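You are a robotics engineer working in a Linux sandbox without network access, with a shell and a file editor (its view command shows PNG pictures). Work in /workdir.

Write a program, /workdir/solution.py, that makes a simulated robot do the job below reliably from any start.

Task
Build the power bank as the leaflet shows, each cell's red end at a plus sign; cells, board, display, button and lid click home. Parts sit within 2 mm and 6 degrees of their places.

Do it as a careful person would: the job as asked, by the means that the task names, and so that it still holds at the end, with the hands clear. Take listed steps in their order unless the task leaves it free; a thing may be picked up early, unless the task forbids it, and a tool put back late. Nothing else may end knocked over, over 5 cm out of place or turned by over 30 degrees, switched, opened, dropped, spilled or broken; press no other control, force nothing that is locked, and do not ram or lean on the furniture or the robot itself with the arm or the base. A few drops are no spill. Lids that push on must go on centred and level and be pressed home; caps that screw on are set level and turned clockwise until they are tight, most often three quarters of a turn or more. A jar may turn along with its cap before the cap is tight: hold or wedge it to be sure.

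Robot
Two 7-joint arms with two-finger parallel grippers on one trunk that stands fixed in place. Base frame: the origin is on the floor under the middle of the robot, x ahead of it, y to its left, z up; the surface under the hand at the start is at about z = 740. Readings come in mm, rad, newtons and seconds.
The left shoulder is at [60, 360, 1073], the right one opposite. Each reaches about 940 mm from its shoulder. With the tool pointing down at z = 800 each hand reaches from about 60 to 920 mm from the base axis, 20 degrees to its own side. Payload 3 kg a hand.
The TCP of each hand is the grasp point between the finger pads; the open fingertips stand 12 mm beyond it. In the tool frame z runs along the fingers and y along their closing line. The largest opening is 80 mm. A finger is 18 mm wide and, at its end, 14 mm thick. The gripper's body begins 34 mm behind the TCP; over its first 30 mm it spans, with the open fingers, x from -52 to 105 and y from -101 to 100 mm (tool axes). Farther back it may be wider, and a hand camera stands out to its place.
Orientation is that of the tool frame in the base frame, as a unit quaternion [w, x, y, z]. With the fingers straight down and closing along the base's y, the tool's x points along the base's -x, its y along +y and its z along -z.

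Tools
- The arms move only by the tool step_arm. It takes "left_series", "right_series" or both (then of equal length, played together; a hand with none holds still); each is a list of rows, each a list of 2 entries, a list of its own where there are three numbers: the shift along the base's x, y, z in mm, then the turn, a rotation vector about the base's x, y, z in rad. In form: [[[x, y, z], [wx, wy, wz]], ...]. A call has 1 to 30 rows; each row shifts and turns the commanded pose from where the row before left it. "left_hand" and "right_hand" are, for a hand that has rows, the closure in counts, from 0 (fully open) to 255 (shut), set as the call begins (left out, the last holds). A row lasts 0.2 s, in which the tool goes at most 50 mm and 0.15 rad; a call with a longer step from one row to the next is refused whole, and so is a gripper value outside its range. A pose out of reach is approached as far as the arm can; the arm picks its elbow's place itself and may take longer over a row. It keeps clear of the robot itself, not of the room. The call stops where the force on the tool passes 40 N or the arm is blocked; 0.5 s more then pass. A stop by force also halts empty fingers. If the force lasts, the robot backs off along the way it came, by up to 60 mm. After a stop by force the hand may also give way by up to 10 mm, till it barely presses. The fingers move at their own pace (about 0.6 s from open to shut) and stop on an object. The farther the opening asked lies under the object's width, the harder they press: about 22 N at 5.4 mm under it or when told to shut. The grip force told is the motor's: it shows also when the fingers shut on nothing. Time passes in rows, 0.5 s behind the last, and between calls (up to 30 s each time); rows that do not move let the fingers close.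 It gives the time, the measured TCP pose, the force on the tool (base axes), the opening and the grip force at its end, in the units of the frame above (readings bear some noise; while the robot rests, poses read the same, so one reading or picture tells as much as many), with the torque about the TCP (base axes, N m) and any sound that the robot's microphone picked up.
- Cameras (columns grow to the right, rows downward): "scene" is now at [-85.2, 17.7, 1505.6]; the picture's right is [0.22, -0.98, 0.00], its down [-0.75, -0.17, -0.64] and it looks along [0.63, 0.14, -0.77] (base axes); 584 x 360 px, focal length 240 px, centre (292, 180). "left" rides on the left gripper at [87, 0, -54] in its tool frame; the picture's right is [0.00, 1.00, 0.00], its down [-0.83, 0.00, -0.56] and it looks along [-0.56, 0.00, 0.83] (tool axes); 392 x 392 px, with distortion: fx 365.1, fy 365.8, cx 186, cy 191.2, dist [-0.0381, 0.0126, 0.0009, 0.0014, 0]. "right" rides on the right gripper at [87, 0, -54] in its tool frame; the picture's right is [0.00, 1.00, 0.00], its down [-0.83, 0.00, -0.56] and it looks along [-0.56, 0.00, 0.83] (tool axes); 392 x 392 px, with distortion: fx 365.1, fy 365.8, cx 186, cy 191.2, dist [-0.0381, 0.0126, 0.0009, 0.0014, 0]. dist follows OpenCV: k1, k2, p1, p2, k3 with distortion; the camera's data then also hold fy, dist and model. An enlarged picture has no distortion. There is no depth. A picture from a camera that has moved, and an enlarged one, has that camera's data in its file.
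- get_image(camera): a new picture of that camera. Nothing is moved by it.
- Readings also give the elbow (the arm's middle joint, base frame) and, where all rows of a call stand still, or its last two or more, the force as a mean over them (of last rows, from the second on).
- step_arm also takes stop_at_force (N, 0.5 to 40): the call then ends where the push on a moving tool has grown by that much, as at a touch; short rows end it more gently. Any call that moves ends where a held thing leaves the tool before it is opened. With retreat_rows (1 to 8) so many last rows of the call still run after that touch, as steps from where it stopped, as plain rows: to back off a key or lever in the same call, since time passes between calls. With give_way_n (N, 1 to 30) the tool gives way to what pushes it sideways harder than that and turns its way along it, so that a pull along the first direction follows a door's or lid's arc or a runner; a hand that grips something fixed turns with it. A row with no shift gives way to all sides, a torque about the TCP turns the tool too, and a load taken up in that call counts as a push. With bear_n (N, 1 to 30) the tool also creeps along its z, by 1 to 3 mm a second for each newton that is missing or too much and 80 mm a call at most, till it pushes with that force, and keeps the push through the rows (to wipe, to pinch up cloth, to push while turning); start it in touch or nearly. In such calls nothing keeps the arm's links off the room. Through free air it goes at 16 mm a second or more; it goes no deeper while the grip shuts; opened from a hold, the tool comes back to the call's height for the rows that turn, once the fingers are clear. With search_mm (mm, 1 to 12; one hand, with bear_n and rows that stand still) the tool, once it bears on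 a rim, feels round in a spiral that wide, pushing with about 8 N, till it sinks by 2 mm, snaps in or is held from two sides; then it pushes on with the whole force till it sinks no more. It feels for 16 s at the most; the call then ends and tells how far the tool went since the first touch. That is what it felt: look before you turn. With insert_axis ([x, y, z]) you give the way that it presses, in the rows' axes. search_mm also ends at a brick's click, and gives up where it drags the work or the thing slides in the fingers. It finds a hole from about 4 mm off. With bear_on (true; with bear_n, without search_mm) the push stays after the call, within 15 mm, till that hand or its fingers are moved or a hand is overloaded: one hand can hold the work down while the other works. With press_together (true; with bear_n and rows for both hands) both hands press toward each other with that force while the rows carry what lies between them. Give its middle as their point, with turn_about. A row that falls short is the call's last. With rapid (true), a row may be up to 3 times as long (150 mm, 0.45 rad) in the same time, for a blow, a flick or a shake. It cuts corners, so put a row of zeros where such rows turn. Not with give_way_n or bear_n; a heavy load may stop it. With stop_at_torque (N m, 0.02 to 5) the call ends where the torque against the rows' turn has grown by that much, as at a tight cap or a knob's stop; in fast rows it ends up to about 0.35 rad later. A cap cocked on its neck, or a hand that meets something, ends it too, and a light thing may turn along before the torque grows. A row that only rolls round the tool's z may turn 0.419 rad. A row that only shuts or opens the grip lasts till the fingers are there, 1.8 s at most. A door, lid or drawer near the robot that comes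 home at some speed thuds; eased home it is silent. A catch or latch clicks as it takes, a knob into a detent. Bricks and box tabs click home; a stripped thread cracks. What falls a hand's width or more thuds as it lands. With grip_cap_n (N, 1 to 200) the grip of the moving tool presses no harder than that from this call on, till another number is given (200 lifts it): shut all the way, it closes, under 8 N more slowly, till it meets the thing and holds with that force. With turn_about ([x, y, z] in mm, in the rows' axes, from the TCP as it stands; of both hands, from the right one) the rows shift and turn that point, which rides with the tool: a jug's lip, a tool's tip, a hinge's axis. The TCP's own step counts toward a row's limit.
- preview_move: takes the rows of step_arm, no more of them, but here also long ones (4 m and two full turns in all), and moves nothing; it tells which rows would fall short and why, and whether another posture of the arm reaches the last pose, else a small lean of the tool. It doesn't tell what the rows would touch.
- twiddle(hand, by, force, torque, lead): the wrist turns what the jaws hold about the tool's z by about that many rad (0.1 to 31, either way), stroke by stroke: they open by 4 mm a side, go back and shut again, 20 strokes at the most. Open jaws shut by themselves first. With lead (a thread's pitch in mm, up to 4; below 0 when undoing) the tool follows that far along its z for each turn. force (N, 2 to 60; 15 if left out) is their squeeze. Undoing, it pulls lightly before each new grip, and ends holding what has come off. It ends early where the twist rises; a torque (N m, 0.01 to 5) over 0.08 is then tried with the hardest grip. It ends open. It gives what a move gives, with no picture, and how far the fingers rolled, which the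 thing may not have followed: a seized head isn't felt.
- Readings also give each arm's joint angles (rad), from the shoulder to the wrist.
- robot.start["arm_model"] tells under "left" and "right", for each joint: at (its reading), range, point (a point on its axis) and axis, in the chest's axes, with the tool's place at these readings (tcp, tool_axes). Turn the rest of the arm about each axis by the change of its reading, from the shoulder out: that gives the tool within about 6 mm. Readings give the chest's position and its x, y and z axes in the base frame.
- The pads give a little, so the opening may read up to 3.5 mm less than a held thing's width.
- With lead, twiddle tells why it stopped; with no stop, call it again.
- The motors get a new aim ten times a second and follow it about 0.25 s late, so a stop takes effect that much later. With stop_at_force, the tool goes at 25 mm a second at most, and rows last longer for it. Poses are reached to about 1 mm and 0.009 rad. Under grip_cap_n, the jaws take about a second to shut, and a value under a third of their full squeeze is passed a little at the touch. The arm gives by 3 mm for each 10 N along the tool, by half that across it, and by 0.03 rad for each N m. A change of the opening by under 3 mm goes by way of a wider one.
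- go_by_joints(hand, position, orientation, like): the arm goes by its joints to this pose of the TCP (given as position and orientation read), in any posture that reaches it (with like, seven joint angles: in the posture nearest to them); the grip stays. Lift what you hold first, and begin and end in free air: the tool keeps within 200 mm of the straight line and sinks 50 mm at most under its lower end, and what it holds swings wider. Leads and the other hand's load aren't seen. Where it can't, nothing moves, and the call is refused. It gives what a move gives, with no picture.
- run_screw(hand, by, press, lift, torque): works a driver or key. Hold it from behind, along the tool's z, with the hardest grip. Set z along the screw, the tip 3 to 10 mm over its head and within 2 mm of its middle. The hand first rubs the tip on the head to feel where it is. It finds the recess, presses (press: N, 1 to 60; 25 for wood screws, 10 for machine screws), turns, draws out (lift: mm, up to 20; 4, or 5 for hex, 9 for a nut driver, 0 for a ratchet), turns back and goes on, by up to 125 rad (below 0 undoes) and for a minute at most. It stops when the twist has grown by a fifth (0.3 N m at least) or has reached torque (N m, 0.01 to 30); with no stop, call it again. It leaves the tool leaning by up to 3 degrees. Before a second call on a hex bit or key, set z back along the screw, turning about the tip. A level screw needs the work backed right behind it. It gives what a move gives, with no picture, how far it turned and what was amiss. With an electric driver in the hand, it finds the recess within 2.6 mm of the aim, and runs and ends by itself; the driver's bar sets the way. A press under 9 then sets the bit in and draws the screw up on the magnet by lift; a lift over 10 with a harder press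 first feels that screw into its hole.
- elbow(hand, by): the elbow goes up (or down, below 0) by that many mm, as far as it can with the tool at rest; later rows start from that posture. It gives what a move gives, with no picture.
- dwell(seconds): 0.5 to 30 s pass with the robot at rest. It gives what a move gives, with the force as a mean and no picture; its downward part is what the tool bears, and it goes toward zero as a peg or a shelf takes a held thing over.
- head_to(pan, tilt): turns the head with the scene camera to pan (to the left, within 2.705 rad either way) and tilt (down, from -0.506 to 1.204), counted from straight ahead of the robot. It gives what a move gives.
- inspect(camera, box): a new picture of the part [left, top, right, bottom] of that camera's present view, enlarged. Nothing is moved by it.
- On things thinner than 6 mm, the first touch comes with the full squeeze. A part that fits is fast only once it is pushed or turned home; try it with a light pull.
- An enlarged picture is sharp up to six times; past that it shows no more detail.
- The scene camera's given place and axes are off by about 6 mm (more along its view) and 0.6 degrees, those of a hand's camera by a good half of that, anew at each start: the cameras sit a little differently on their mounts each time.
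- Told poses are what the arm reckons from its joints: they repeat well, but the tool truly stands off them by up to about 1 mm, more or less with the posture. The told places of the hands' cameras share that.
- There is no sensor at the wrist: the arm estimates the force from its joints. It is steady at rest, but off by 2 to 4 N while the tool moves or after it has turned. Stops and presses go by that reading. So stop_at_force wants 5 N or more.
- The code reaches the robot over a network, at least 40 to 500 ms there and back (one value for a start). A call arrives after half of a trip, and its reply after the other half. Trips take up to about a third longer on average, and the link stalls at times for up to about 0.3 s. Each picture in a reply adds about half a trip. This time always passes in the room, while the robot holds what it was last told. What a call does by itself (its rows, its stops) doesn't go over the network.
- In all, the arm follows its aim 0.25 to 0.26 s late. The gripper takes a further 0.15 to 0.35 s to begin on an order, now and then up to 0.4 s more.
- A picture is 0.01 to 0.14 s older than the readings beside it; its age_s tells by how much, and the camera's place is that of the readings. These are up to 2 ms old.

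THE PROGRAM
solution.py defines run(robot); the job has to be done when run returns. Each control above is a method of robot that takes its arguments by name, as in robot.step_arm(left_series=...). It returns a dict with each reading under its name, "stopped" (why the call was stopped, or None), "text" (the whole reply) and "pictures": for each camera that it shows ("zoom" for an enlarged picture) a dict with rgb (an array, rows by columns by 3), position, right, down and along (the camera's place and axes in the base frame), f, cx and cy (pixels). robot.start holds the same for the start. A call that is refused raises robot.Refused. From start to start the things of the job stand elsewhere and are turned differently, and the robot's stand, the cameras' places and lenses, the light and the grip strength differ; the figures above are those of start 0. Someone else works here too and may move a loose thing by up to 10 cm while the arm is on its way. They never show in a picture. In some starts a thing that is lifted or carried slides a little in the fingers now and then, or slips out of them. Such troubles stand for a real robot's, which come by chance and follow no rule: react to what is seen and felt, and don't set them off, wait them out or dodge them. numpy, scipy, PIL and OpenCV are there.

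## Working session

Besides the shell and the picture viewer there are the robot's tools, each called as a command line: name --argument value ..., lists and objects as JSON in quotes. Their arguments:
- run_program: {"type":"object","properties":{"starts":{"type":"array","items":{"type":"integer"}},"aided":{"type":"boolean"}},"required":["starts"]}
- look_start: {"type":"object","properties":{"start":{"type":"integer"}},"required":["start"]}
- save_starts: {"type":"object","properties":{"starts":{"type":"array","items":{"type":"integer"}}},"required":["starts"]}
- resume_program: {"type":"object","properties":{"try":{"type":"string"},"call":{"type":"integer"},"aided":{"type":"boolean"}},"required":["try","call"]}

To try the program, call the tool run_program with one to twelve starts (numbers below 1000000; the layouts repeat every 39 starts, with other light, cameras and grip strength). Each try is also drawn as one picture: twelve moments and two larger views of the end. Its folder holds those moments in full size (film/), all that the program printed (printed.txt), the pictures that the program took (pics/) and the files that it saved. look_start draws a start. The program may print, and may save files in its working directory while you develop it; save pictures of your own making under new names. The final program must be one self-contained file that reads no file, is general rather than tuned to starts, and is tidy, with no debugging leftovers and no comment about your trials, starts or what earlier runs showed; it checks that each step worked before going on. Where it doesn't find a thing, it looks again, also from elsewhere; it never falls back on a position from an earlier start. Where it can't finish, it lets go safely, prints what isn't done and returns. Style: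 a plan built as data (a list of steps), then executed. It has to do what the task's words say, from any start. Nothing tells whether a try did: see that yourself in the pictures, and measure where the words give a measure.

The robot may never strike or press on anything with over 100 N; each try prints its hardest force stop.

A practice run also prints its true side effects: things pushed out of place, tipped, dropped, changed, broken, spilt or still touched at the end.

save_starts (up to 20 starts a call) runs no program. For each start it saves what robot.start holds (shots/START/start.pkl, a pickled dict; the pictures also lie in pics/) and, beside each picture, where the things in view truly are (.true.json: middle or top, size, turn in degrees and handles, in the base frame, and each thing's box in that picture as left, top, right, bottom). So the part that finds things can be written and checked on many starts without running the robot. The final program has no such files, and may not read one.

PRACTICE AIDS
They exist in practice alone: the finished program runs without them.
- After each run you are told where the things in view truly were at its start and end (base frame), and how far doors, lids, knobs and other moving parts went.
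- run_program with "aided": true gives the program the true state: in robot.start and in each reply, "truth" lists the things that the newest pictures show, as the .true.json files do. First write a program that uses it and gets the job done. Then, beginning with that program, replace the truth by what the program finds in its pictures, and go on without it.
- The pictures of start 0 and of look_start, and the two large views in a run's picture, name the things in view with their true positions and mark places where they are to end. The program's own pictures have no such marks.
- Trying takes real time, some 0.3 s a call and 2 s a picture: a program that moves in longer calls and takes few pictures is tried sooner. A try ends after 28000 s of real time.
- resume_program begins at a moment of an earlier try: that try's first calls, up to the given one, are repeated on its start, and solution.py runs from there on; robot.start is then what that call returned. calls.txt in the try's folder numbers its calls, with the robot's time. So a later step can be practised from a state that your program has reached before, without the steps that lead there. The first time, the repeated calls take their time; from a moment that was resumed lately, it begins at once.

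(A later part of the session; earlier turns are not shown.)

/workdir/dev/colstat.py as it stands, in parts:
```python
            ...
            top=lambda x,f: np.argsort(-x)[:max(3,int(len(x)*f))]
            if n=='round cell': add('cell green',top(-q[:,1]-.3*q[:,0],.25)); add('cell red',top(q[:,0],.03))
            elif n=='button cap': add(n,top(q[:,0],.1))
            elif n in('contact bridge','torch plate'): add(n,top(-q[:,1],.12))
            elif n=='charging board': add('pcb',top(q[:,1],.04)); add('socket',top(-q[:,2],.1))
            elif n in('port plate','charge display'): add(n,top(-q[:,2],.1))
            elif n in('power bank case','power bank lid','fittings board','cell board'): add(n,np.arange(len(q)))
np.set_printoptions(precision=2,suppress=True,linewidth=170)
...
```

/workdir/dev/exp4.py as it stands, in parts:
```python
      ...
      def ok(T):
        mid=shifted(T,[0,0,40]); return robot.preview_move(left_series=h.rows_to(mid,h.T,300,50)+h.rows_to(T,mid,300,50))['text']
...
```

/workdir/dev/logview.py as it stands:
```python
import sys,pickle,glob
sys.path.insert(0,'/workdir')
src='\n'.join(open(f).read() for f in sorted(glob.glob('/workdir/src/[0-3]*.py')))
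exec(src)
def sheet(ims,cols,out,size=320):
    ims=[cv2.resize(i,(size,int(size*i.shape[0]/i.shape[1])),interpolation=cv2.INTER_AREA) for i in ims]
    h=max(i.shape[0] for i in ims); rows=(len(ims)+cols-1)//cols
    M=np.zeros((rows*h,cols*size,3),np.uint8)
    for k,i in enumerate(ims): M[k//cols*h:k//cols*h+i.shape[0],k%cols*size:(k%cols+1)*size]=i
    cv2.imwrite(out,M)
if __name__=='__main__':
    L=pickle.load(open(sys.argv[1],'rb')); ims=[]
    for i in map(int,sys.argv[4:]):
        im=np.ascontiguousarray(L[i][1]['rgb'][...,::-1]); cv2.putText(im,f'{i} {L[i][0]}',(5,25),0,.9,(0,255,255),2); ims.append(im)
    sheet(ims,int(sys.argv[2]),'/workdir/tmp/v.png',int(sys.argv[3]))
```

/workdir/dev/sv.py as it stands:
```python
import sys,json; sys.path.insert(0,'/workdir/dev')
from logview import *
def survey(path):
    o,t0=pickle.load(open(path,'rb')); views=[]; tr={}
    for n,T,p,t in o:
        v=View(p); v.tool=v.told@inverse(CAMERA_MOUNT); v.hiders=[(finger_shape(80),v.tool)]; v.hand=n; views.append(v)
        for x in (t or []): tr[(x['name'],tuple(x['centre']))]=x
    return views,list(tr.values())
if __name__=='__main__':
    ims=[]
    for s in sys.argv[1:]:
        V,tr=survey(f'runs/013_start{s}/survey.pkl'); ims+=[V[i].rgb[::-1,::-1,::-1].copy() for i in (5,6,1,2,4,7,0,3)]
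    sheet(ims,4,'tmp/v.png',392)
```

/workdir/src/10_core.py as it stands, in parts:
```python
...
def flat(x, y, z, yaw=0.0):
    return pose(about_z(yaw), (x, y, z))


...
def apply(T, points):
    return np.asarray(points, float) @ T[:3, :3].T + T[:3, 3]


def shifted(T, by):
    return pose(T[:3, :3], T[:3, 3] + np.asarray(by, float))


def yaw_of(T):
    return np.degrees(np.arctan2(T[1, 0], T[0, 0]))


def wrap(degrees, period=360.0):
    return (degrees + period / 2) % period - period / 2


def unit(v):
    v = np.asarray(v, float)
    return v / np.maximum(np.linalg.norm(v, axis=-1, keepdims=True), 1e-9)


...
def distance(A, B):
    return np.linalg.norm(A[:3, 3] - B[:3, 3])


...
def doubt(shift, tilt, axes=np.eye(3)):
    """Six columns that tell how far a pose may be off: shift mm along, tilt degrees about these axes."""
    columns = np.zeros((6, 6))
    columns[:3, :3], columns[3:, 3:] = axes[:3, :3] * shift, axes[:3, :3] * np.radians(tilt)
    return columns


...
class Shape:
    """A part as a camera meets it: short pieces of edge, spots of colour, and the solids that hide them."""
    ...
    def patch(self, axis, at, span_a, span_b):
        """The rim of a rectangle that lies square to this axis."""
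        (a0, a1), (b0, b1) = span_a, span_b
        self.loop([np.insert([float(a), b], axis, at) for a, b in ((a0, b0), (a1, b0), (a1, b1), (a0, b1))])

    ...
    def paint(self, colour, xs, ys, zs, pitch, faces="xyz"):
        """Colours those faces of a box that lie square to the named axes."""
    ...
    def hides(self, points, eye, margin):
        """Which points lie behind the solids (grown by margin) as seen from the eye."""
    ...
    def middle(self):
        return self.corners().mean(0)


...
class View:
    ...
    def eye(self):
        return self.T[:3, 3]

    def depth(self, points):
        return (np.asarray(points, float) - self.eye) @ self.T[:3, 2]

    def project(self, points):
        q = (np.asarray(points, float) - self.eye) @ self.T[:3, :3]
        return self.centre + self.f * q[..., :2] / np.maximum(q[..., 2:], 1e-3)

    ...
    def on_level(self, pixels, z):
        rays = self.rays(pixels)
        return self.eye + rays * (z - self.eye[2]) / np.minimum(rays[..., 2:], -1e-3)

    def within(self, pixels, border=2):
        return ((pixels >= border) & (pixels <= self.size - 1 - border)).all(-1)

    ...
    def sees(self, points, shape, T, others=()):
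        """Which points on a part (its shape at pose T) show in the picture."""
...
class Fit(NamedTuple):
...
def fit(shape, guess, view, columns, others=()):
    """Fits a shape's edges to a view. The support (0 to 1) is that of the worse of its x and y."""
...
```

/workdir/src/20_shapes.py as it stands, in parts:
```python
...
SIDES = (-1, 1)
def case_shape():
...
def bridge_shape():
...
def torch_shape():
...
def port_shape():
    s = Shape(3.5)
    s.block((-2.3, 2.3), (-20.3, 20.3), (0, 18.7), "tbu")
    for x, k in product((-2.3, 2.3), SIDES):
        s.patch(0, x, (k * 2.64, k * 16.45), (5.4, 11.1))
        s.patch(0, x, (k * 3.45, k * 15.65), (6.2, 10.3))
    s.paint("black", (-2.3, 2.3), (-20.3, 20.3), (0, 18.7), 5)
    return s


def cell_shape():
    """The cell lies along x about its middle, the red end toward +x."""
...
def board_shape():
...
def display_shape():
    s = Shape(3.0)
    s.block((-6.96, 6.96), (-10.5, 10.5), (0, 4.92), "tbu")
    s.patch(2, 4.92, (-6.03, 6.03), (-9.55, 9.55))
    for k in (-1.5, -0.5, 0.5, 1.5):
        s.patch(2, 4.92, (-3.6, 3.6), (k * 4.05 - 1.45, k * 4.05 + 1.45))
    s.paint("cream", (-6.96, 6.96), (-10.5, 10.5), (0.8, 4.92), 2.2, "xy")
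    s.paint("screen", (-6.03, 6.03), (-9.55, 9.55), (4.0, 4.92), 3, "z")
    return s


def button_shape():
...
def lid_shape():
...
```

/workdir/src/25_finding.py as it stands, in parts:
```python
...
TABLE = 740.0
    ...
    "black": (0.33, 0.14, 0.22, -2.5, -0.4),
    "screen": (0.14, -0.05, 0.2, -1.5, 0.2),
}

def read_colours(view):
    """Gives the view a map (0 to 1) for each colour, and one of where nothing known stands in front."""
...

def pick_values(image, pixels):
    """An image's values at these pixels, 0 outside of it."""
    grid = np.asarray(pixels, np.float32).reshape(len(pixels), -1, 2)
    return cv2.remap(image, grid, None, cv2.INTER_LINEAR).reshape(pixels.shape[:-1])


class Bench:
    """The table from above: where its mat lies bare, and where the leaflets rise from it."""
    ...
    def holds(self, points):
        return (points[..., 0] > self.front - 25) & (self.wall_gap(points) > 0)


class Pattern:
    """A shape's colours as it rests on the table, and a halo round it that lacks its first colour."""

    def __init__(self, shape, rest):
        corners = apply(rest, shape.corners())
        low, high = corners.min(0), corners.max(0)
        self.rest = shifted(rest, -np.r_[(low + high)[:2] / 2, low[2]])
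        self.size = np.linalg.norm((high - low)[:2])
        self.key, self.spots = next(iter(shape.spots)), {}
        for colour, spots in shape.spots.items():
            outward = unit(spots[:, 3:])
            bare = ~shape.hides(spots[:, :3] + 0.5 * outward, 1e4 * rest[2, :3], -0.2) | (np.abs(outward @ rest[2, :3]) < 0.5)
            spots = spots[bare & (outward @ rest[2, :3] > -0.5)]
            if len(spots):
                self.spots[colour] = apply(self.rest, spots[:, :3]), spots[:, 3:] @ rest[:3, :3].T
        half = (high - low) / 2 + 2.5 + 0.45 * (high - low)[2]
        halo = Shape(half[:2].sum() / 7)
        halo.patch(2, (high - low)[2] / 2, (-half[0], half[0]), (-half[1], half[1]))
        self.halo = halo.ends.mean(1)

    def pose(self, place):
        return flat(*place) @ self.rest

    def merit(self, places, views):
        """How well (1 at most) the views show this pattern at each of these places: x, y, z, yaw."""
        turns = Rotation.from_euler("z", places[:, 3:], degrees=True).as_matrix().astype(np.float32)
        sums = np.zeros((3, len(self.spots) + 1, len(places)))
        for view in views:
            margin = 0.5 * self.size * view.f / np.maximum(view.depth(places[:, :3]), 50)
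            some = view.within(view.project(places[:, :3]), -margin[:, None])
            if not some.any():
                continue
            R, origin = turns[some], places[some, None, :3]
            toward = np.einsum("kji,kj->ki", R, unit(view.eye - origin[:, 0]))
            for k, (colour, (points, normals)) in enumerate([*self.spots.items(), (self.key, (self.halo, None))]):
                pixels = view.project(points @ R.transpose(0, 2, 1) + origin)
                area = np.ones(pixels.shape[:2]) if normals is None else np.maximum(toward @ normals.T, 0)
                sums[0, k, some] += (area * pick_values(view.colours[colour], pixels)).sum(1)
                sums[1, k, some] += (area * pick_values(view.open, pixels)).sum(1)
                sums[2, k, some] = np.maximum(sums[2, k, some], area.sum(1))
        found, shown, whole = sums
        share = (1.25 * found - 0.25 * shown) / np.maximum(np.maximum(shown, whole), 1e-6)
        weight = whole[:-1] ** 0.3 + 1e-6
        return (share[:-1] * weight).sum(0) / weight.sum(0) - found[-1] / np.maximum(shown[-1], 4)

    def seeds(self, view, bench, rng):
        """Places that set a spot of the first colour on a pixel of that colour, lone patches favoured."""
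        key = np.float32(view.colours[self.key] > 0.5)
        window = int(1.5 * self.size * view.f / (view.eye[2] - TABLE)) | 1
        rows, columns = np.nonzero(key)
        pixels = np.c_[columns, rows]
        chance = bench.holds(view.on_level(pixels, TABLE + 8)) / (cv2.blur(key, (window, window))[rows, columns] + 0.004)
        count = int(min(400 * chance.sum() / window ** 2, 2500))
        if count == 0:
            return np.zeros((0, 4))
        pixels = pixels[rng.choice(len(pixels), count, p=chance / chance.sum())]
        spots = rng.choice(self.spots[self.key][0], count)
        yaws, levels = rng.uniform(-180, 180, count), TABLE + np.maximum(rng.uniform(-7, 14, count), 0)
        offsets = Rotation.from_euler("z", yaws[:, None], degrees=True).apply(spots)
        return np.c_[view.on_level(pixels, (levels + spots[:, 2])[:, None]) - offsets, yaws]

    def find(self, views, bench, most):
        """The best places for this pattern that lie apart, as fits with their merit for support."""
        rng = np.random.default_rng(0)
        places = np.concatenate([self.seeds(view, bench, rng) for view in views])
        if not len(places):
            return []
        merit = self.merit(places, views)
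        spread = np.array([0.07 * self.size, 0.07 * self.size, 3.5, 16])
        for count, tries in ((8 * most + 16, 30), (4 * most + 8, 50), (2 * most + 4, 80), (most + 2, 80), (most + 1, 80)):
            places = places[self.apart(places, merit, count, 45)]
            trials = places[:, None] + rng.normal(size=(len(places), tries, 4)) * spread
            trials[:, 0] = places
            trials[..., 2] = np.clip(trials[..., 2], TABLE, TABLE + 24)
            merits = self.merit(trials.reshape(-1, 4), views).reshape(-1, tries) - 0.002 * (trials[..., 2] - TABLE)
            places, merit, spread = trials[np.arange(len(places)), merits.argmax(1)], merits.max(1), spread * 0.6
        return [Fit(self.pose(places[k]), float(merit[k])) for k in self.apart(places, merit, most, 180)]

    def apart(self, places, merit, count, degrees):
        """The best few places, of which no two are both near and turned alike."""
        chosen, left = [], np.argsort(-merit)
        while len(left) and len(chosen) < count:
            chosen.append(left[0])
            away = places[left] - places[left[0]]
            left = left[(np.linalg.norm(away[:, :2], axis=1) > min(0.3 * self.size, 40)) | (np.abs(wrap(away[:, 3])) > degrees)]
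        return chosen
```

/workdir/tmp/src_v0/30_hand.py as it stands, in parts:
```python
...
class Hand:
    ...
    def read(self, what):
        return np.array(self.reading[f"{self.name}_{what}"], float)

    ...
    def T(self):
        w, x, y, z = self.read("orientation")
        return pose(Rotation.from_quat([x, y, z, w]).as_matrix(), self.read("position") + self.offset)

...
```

View /workdir/tmp/v.png

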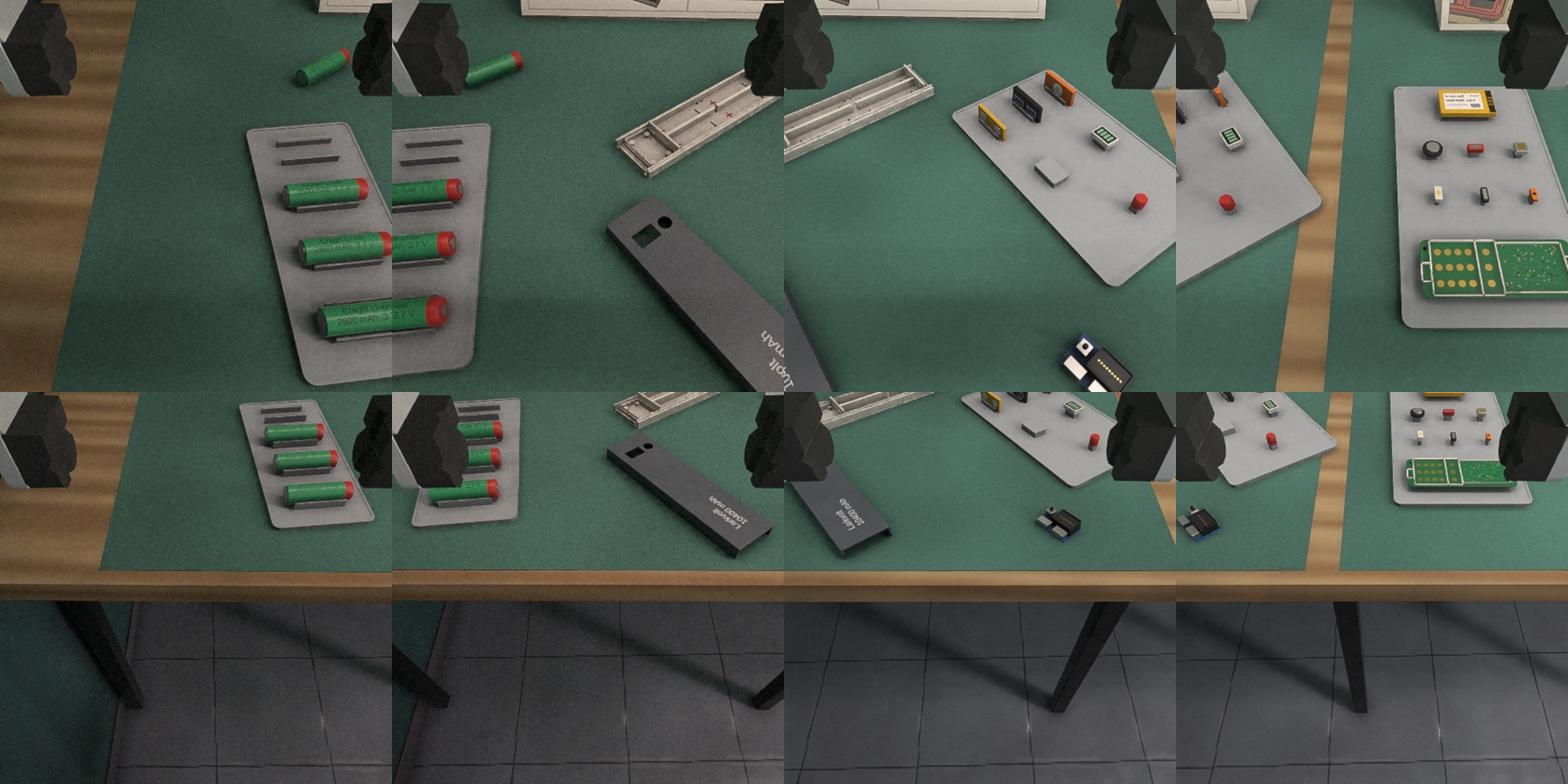

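```bash
cd /workdir && cat > dev/crops.py <<'E'
import sys; sys.path.insert(0,'dev')
from sv import *
ims=[]
for name in sys.argv[1].split(','):
  for s in (65,51,55,68,71,39):
    V,tr=survey(f'runs/013_start{s}/survey.pkl')
    t=[t for t in tr if t['name']==name][0]; c=np.array(t['centre'])
    best=max(V,key=lambda v:v.within(v.project(c),25)/v.depth(c))
    p=best.project(c).round().astype(int); r=24
    im=cv2.getRectSubPix(best.rgb,(2*r,2*r),(float(p[0]),float(p[1])))
    ims.append(cv2.resize(im[::-1,::-1,::-1],(240,240),interpolation=cv2.INTER_NEAREST))
    if name=='charge display':
        read_colours(best); logs=np.log(best.smooth+4); tone=np.dstack([logs[...,0]-logs[...,1],logs[...,2]-logs[...,1],logs.mean(2)])
        mat=np.median(tone[best.colours['mat']>.9],0); T=cv2.getRectSubPix(np.float32(tone-mat),(2*r,2*r),(float(p[0]),float(p[1]))).reshape(-1,3)
        g=T[(T[:,0]<.15)&(np.abs(np.indices((48,48)).reshape(2,-1)-24).max(0)<14)]
        print(s,len(g),np.percentile(g,[10,50,90],axis=0).round(2).tolist())
sheet(ims,6,'tmp/v.png',240)
E
python3 dev/crops.py "charge display,charging board,port plate"
```

```text
65 115 [[0.06, -0.12, -0.14], [0.11, -0.1, 0.13], [0.14, -0.08, 0.29]]
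51 63 [[0.1, -0.11, 0.15], [0.13, -0.09, 0.3], [0.14, -0.07, 0.46]]
55 190 [[0.04, -0.16, -0.36], [0.11, -0.11, 0.1], [0.14, -0.08, 0.45]]
68 69 [[0.11, -0.1, 0.24], [0.13, -0.09, 0.35], [0.15, -0.08, 0.4]]
71 238 [[0.07, -0.13, -0.52], [0.11, -0.1, -0.06], [0.14, -0.07, 0.23]]
39 114 [[0.07, -0.13, -0.44], [0.11, -0.09, 0.13], [0.14, -0.06, 0.41]]
```

View /workdir/tmp/v.png

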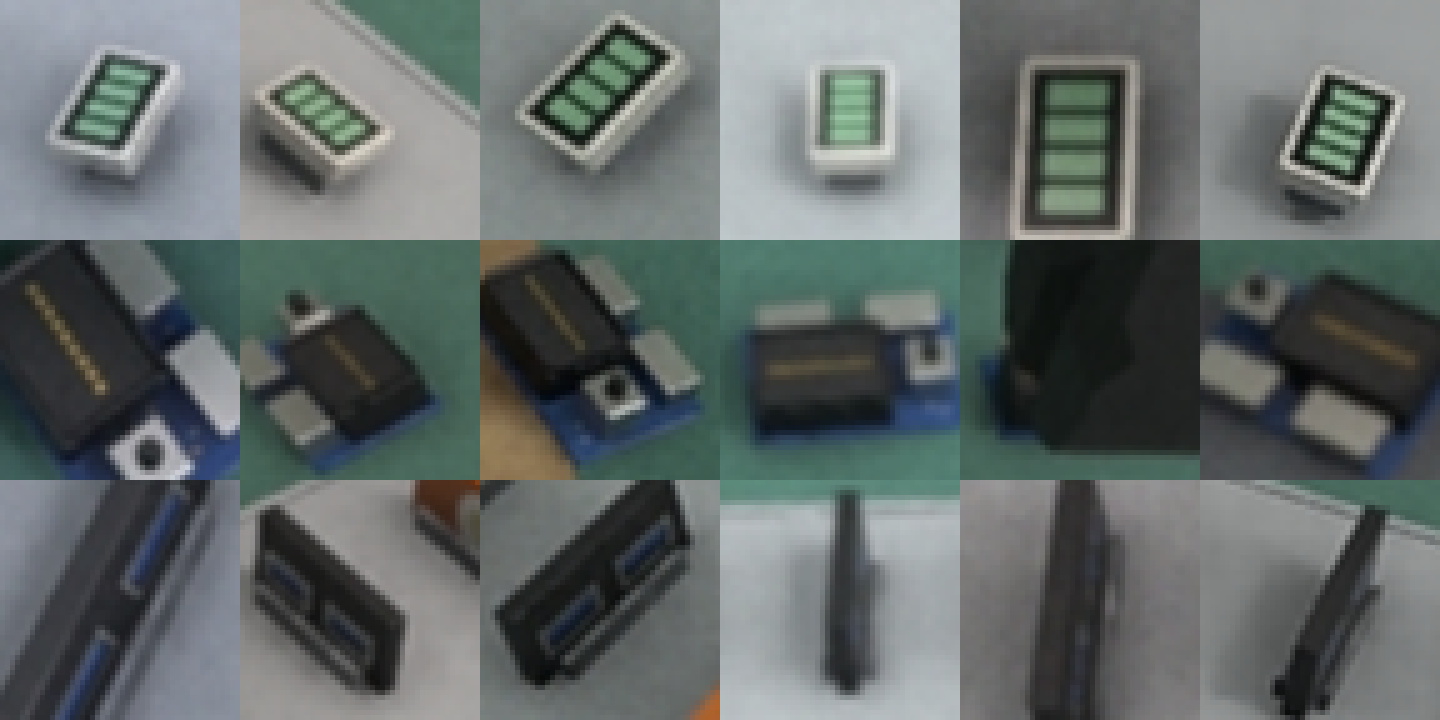

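```bash
cd /workdir && python3 - <<'E'
import re
s=open('src/25_finding.py').read()
head=s[:s.index('class Pattern:')]
head=head.replace('''    "screen": (0.14, -0.05, 0.2, -1.5, 0.2),\n''','''    "lime": (0.1, -0.12, 0.085, -0.35, 0.9),\n''')
head=head.replace('''def pick_values(''','''def strike_out(view, shape, T, colours=("red", "green", "blue")):
    """Takes a known part's telling colours off the view's maps, so that no other part is seen in them."""
    for colour in set(colours) & set(shape.spots):
        points, areas = apply(T, shape.spots[colour][:, :3]), np.linalg.norm(shape.spots[colour][:, 3:], axis=1)
        radii = (0.7 * np.sqrt(areas) + 1) * view.f / np.maximum(view.depth(points), 50)
        for (u, v), radius in zip(np.clip(view.project(points), -1e3, 1e4), radii):
            cv2.circle(view.colours[colour], (round(u), round(v)), round(radius), 0, -1)


def pick_values(''')
tail='''class Pattern:
    """A shape's colours as it rests on the table, and a halo round it that lacks its first colour."""

    def __init__(self, shape, rest):
        corners = apply(rest, shape.corners())
        low, high = corners.min(0), corners.max(0)
        self.rest = shifted(rest, -np.r_[(low + high)[:2] / 2, low[2]])
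        self.size = np.linalg.norm((high - low)[:2])
        self.key, self.spots = next(iter(shape.spots)), {}
        for colour, spots in shape.spots.items():
            outward, above = unit(spots[:, 3:]), rest[2, :3]
            covered = shape.hides(spots[:, :3] + 0.5 * outward, 1e4 * above, -0.2) & (outward @ above > 0.5)
            spots = spots[~covered & (outward @ above > -0.5)]
            if len(spots):
                self.spots[colour] = apply(self.rest, spots[:, :3]), spots[:, 3:] @ rest[:3, :3].T
        half = (high - low) / 2 + 2.5 + 0.45 * (high - low)[2]
        halo = Shape(half[:2].sum() / 7)
        halo.patch(2, (high - low)[2] / 2, (-half[0], half[0]), (-half[1], half[1]))
        self.halo = halo.ends.mean(1)

    def merit(self, places, view):
        """How well (1 at most) the view shows this pattern at each of these places: x, y, z, yaw."""
        turns = Rotation.from_euler("z", places[:, 3:], degrees=True).as_matrix()
        toward = np.einsum("kji,kj->ki", turns, unit(view.eye - places[:, :3]))

        def values(points, colour):
            pixels = view.project(points @ turns.transpose(0, 2, 1) + places[:, None, :3])
            return pick_values(view.colours[colour], pixels), pick_values(view.open, pixels)

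        shares, weights = [], []
        for colour, (points, normals) in self.spots.items():
            area = np.maximum(toward @ normals.T, 0) + 1e-9
            found, shown = values(points, colour)
            shares.append(np.average(1.25 * found - 0.25 * shown, axis=1, weights=area))
            weights.append(area.sum(1) ** 0.3)
        found, shown = values(self.halo, self.key)
        return np.average(shares, axis=0, weights=weights) - found.sum(1) / np.maximum(shown.sum(1), 4)

    def seeds(self, view, bench, rng):
        """Places that set a spot of the first colour on a pixel of that colour, lone patches favoured."""
        key = np.float32(view.colours[self.key] > 0.5)
        window = int(1.5 * self.size * view.f / (view.eye[2] - TABLE)) | 1
        rows, columns = np.nonzero(key)
        pixels = np.c_[columns, rows]
        chance = bench.holds(view.on_level(pixels, TABLE + 8)) / (cv2.blur(key, (window, window))[rows, columns] + 0.004)
        count = int(min(600 * chance.sum() / window ** 2, 4000))
        if count == 0:
            return np.zeros((0, 4))
        pixels = pixels[rng.choice(len(pixels), count, p=chance / chance.sum())]
        spots = rng.choice(self.spots[self.key][0], count)
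        yaws, levels = rng.uniform(-180, 180, count), TABLE + np.maximum(rng.uniform(-7, 14, count), 0)
        offsets = Rotation.from_euler("z", yaws[:, None], degrees=True).apply(spots)
        return np.c_[view.on_level(pixels, (levels + spots[:, 2])[:, None]) - offsets, yaws]

    def find(self, view, bench, most):
        """The best places for this pattern that lie apart, as fits with their merit for support."""
        rng = np.random.default_rng(0)
        places = self.seeds(view, bench, rng)
        if not len(places):
            return []
        merit = self.merit(places, view)
        spread = np.array([0.07 * self.size, 0.07 * self.size, 4, 16])
        for count, tries in ((6 * most + 12, 30), (3 * most + 6, 50), (2 * most + 3, 80), (most + 2, 80), (most + 1, 80)):
            places = places[self.apart(places, merit, count, 45)]
            steps = rng.normal(size=(len(places), tries, 4)) * spread
            steps[:, 0] = 0
            steps[..., 2] = np.clip(steps[..., 2], TABLE - places[:, 2:3], TABLE + 24 - places[:, 2:3])
            rays = view.eye - places[:, None, :3]
            steps[..., :2] += rays[..., :2] / rays[..., 2:] * steps[..., 2:3]
            trials = places[:, None] + steps
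            merits = self.merit(trials.reshape(-1, 4), view).reshape(-1, tries) - 0.002 * (trials[..., 2] - TABLE)
            places, merit, spread = trials[np.arange(len(places)), merits.argmax(1)], merits.max(1), spread * 0.6
        merit *= bench.holds(places[:, :3])
        return [Fit(flat(*places[k]) @ self.rest, float(merit[k])) for k in self.apart(places, merit, most, 180)]

    def apart(self, places, merit, count, degrees):
        """The best few places, of which no two are both near and turned alike."""
        chosen, left = [], np.argsort(-merit)
        while len(left) and len(chosen) < count:
            chosen.append(left[0])
            away = places[left] - places[left[0]]
            left = left[(np.linalg.norm(away[:, :2], axis=1) > min(0.25 * self.size, 40)) | (np.abs(wrap(away[:, 3])) > degrees)]
        return chosen
'''
open('src/25_finding.py','w').write(head+tail)
s=open('src/20_shapes.py').read()
s=s.replace('''    s.paint("cream", (-6.96, 6.96), (-10.5, 10.5), (0.8, 4.92), 2.2, "xy")
    s.paint("screen", (-6.03, 6.03), (-9.55, 9.55), (4.0, 4.92), 3, "z")
''','''    s.paint("lime", (-3.6, 3.6), (-7.5, 7.5), (4.0, 4.92), 2, "z")
    s.paint("light", (-6.96, 6.96), (-10.5, 10.5), (1.5, 4.92), 2, "xy")
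''')
s=s.replace('''    s.paint("black", (-2.3, 2.3), (-20.3, 20.3), (0, 18.7), 5)
''','''    s.paint("black", (-2.3, 2.3), (-20.3, 20.3), (12, 18.7), 3.5)
    s.paint("black", (-2.3, 2.3), (-20.3, 20.3), (0, 12), 5, "y")
    for k in SIDES:
        s.paint("black", (-2.3, 2.3), (k * 17, k * 20.3), (0, 12), 4, "x")
        s.paint("blue", (-2.3, 2.3), (k * 4, k * 15), (7, 9.5), 3, "x")
''')
open('src/20_shapes.py','w').write(s)
E
cat > dev/dettest.py <<'E'
import sys,time; sys.path.insert(0,'/workdir/dev')
from sv import *
K={'power bank case':case_shape(),'power bank lid':lid_shape(),'round cell':cell_shape(),'port plate':port_shape(),'charging board':board_shape(),'contact bridge':bridge_shape(),'torch plate':torch_shape(),'charge display':display_shape(),'button cap':button_shape()}
for s in sys.argv[1:]:
    V,tr=survey(f'runs/013_start{s}/survey.pkl'); t0=time.time()
    for v in V: read_colours(v)
    B=Bench(V); print('==',s)
    for n,S in K.items():
        t0=time.time(); P=Pattern(S,np.eye(4)); F=[]; out=[]; most=5 if 'cell' in n else 3
        for v in V:
            for f in P.find(v,B,most):
                F.append(f)
                if f.support>.45 and n in('round cell','port plate'): strike_out(v,S,f.T)
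        F.sort(key=lambda f:-f.support); G=[]
        for f in F:
            if f.support>.2 and all(distance(f.T,g.T)>max(18,P.size*.4) for g in G): G.append(f)
        for f in G[:most]:
            m=apply(f.T,S.middle()); c=[t for t in tr if t['name']==n]; t=min(c,key=lambda t:np.linalg.norm(m-t['centre'])) if c else None
            e=m-t['centre'] if t else np.ones(3)*999
            out.append(f"{f.support:.2f}"+(f"[{e[0]:.0f},{e[1]:.0f},{e[2]:.0f}|{wrap(yaw_of(f.T)-t['yaw'],360 if n in('round cell','charging board') else 180):.0f}]" if np.linalg.norm(e)<25 else f'(x {m[0]:.0f},{m[1]:.0f})'))
        print(f'{n[-8:]:9s}{time.time()-t0:.1f}s',*out)
E
python3 dev/dettest.py 65 51 55 68 71 39
```

```text
== 65
ank case 0.2s 0.91[2,1,-1|-1]
bank lid 0.2s 0.80[3,-2,0|-1] 0.35(x 575,249)
und cell 0.2s 0.88[-3,-1,0|-0] 0.86[-3,1,9|-1] 0.83[-3,2,2|-4] 0.79[0,-3,-2|-0] 0.32(x 673,99)
rt plate 0.4s 0.95[1,3,-4|-0] 0.47(x 586,-47) 0.43(x 649,569)
ng board 0.1s 0.63[-0,-1,-1|1] 0.58(x 578,-204) 0.46[-15,-2,14|-2]
t bridge 0.1s 0.83[6,-4,-1|-2] 0.51(x 620,-177) 0.43(x 652,-423)
ch plate 0.1s 0.83[1,2,-1|1] 0.28(x 543,-235)
 display 0.4s 0.92[11,5,-12|6] 0.85[-1,-1,4|-7]
tton cap 0.1s 0.95[7,8,-11|-39] 0.65(x 594,357) 0.62(x 566,339)
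== 51
ank case 0.2s 0.70[1,-6,3|-1] 0.45(x 962,16) 0.36(x 737,128)
bank lid 0.3s 0.85[3,-7,-0|-1]
und cell 0.2s 0.76[0,-6,-4|-1] 0.70[-0,-3,-3|-1] 0.70[2,-4,-3|1] 0.65[-5,-6,1|1] 0.63(x 676,314)
rt plate 0.4s 0.73(x 672,-196) 0.70(x 674,-438) 0.70(x 912,-448)
ng board 0.1s 0.57[2,6,-2|3]
t bridge 0.1s 0.45(x 784,-383) 0.45[4,6,-4|0] 0.43(x 801,-406)
ch plate 0.1s 0.21[5,6,-3|-7]
 display 0.5s 0.91[10,13,-12|-9] 0.38(x 636,287) 0.38(x 726,360)
tton cap 0.1s 0.91[6,12,-11|-39]
== 55
ank case 0.2s 0.93[8,2,-0|2] 0.62(x 907,-231) 0.41(x 763,3)
bank lid 0.3s 0.74[2,1,0|1] 0.36(x 795,209)
und cell 0.2s 0.85[2,-2,-3|-5] 0.81[3,-1,-2|2] 0.81[-2,-2,1|1] 0.58[-8,-6,6|-0] 0.24(x 777,152)
rt plate 0.4s 0.93[8,2,-4|1] 0.78[-5,9,8|-3] 0.37(x 705,-367)
ng board 0.1s 0.57[4,1,-0|1]
t bridge 0.1s 0.77[12,-1,-4|-0] 0.40[-3,-2,6|-1] 0.34(x 767,-470)
ch plate 0.1s 0.63[8,3,-4|-0] 0.29[-13,10,-4|37]
 display 0.3s 0.89[5,1,-1|2] 0.83[20,5,-12|-1] 0.41(x 867,249)
tton cap 0.1s 0.88[10,-2,-11|56] 0.66(x 897,300) 0.26(x 803,263)
== 68
ank case 0.2s 0.83[1,-5,0|-0] 0.34(x 965,-129)
bank lid 0.2s 0.91[-1,-1,9|-2] 0.51(x 725,239)
und cell 0.2s 0.93[7,-1,-2|4] 0.91[0,-4,8|1] 0.78[6,-6,1|-5] 0.71[0,-5,7|0] 0.30(x 747,178)
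rt plate 0.4s 0.51[7,-1,-4|3] 0.48(x 702,-54) 0.37(x 536,18)
ng board 0.1s 0.44[1,-2,-1|-3]
t bridge 0.1s 0.52[7,1,-4|2] 0.48(x 795,-447) 0.33[-6,-9,6|-28]
ch plate 0.0s 0.78[10,-1,-4|2] 0.58[-8,-2,-1|2]
 display 0.3s 0.86[11,-0,-12|-5] 0.39(x 690,272) 0.37(x 707,265)
tton cap 0.1s 0.85[8,0,-11|-23] 0.70(x 804,355)
== 71
ank case 0.2s 0.90[4,0,1|0]
bank lid 0.2s 0.86[-6,-5,8|0] 0.37(x 655,192) 0.27(x 581,-236)
und cell 0.2s 0.92[-2,-0,0|-1] 0.86[-5,-5,0|-1] 0.85[-8,-9,7|1] 0.84[-2,-1,1|0] 0.47(x 636,323)
rt plate 0.3s 0.62[0,3,-4|1] 0.41(x 619,-252) 0.38(x 818,20)
ng board 0.1s 0.28[-1,1,-1|2] 0.23[-18,-3,11|8]
t bridge 0.1s 0.69[0,4,-3|1] 0.35(x 770,-475)
ch plate 0.1s 0.89[-1,1,-3|1] 0.65(x 625,-291)
 display 0.3s 0.90[11,1,-12|-4] 0.81[-3,1,2|20] 0.36(x 620,173)
tton cap 0.0s 0.86[8,3,-11|56]
== 39
ank case 0.3s 0.97[4,0,-0|1] 0.45(x 920,-356) 0.34(x 767,167)
bank lid 0.3s 0.90[5,1,0|-1] 0.36(x 631,327)
und cell 0.2s 0.92[1,-0,-3|-2] 0.90[5,2,-2|-2] 0.84[0,0,0|1] 0.63[-5,3,9|0] 0.29(x 629,262)
rt plate 0.4s 0.85[-2,-1,1|1] 0.50(x 574,-91) 0.47(x 524,-122)
ng board 0.0s 0.57[4,1,-5|-1] 0.51(x 479,247)
t bridge 0.1s 0.98[-2,-3,-4|-1] 0.57(x 652,-319) 0.53(x 631,-342)
ch plate 0.1s 0.81[0,-5,-4|-1] 0.70[-18,4,13|-1]
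 display 0.4s 0.76[5,-6,-12|-7] 0.56(x 871,-368) 0.42(x 455,-299)
tton cap 0.1s 0.94[2,-2,-11|-19] 0.41(x 586,-346)
```

```bash
cd /workdir && cat > dev/tones.py <<'E'
import sys,time; sys.path.insert(0,'/workdir/dev')
from sv import *
K={'port plate':port_shape(),'charging board':board_shape(),'contact bridge':bridge_shape(),'torch plate':torch_shape()}
ims=[]
for n,S in K.items():
  for s in (65,51,55,68,71,39):
    V,tr=survey(f'runs/013_start{s}/survey.pkl')
    t=[t for t in tr if t['name']==n][0]; c=np.array(t['centre'])
    v=max(V,key=lambda v:v.sees(apply(flat(*(c-S.middle()),t['yaw']),S.corners()),Shape(),np.eye(4)).all()/v.depth(c))
    read_colours(v); T=flat(*(c-S.middle()),t['yaw']); f=fit(S,T,v,doubt((4,4,.5),(0,0,1))); T=f.T
    logs=np.log(v.smooth+4); tone=np.dstack([logs[...,0]-logs[...,1],logs[...,2]-logs[...,1],logs.mean(2)]); tone-=np.median(tone[v.colours['mat']>.9],0)
    out=[]
    for col,sp in S.spots.items():
        P=apply(T,sp[:,:3]); ok=v.sees(apply(T,sp[:,:3]+.3*unit(sp[:,3:])),S,T)&((unit(v.eye-P)*unit(sp[:,3:]@T[:3,:3].T)).sum(1)>.2)
        if ok.any():
            px=v.project(P[ok]); tt=np.stack([pick_values(np.ascontiguousarray(tone[...,k]),px) for k in range(3)],1)
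            out.append(f'{col} {np.median(tt,0).round(2).tolist()} b{np.percentile(tt[:,2],[10,90]).round(1).tolist()} m{pick_values(v.colours[col],px).mean():.2f}')
    print(n[:5],s,f'{f.support:.2f}',*out)
    p=v.project(apply(T,S.middle())); r=int(28*v.f/v.depth(c))
    ims.append(cv2.resize(cv2.getRectSubPix(v.rgb,(2*r,2*r),(float(p[0]),float(p[1])))[::-1,::-1,::-1],(200,200),interpolation=cv2.INTER_NEAREST))
sheet(ims,6,'tmp/v.png',200)
E
python3 dev/tones.py | sed 's/0000000[0-9]*//g; s/9999999[0-9]*//g' | python3 -c "
import sys,re
for l in sys.stdin: print(re.sub(r'-?\d+\.\d+',lambda m:'%.2f'%float(m.group()),l).rstrip())"
```

```text
port  65 0.73 black [0.36, 0.12, -0.61] b[-0.80, -0.50] m0.97 blue [0.22, 0.38, -0.36] b[-0.40, -0.30] m0.71
port  51 0.59 black [0.35, 0.10, -0.69] b[-1.10, 0.30] m0.67 blue [0.31, 0.19, -0.44] b[-0.50, -0.40] m0.02
port  55 0.80 black [0.34, 0.10, -0.54] b[-1.00, -0.50] m0.96
port  68 0.59 black [0.34, 0.12, -0.56] b[-0.80, -0.50] m0.92
port  71 0.56 black [0.36, 0.12, -0.54] b[-0.90, -0.50] m1.00
port  39 0.65 black [0.36, 0.10, -0.62] b[-1.00, -0.60] m0.97
charg 65 0.67 blue [0.16, 0.47, -0.22] b[-0.80, 0.30] m0.64 dark [0.35, 0.10, -0.75] b[-1.00, -0.30] m0.69 light [0.35, 0.05, 0.34] b[0.10, 0.60] m0.92
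charg 51 0.56 blue [0.13, 0.31, -0.39] b[-0.50, -0.20] m0.53 dark [0.33, 0.10, -0.79] b[-1.10, -0.50] m0.77 light [0.33, 0.05, 0.08] b[-0.00, 0.10] m0.35
charg 55 0.65 blue [0.07, 0.47, -0.14] b[-0.50, -0.00] m0.92 dark [0.38, 0.10, -0.80] b[-1.30, -0.40] m0.62 light [0.35, 0.05, 0.38] b[-0.00, 0.50] m0.85
charg 68 0.72 blue [0.07, 0.42, -0.17] b[-0.70, 0.10] m0.75 dark [0.35, 0.10, -0.68] b[-1.20, -0.50] m0.58 light [0.34, 0.05, 0.35] b[0.30, 0.40] m0.98
charg 71 0.74 blue [-0.08, 0.45, -0.30] b[-0.60, -0.20] m0.85 dark [0.30, 0.10, -0.84] b[-1.30, -0.70] m0.48 light [0.34, 0.02, 0.17] b[-0.20, 0.30] m0.54
charg 39 0.59 blue [0.23, 0.29, -0.28] b[-0.60, -0.10] m0.49 dark [0.36, 0.10, -0.65] b[-1.10, -0.30] m0.71 light [0.38, 0.06, 0.46] b[0.40, 0.50] m0.99
conta 65 0.73 yellow [0.50, -0.42, -0.38] b[-0.70, 0.40] m0.52
conta 51 0.66 yellow [0.53, -0.49, -0.17] b[-0.50, 0.40] m0.52
conta 55 0.31 yellow [0.59, -0.74, 0.44] b[-0.30, 0.50] m0.75
conta 68 0.60 yellow [0.55, -0.41, 0.03] b[-0.10, 0.40] m0.49
conta 71 0.61 yellow [0.57, -0.62, -0.10] b[-0.30, 0.30] m0.63
conta 39 0.86 yellow [0.60, -0.80, 0.39] b[0.30, 0.40] m0.99
torch 65 0.76 orange [0.91, -0.40, 0.07] b[-0.20, 0.30] m0.65
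torch 51 0.66 orange [0.80, -0.27, -0.35] b[-0.60, 0.40] m0.27
torch 55 0.73 orange [0.91, -0.43, -0.00] b[-0.20, 0.20] m0.60
torch 68 0.72 orange [0.89, -0.46, 0.27] b[-0.10, 0.30] m0.86
torch 71 0.88 orange [0.93, -0.55, 0.15] b[-0.40, 0.20] m0.89
torch 39 0.70 orange [0.92, -0.52, -0.12] b[-0.40, 0.10] m0.62
```

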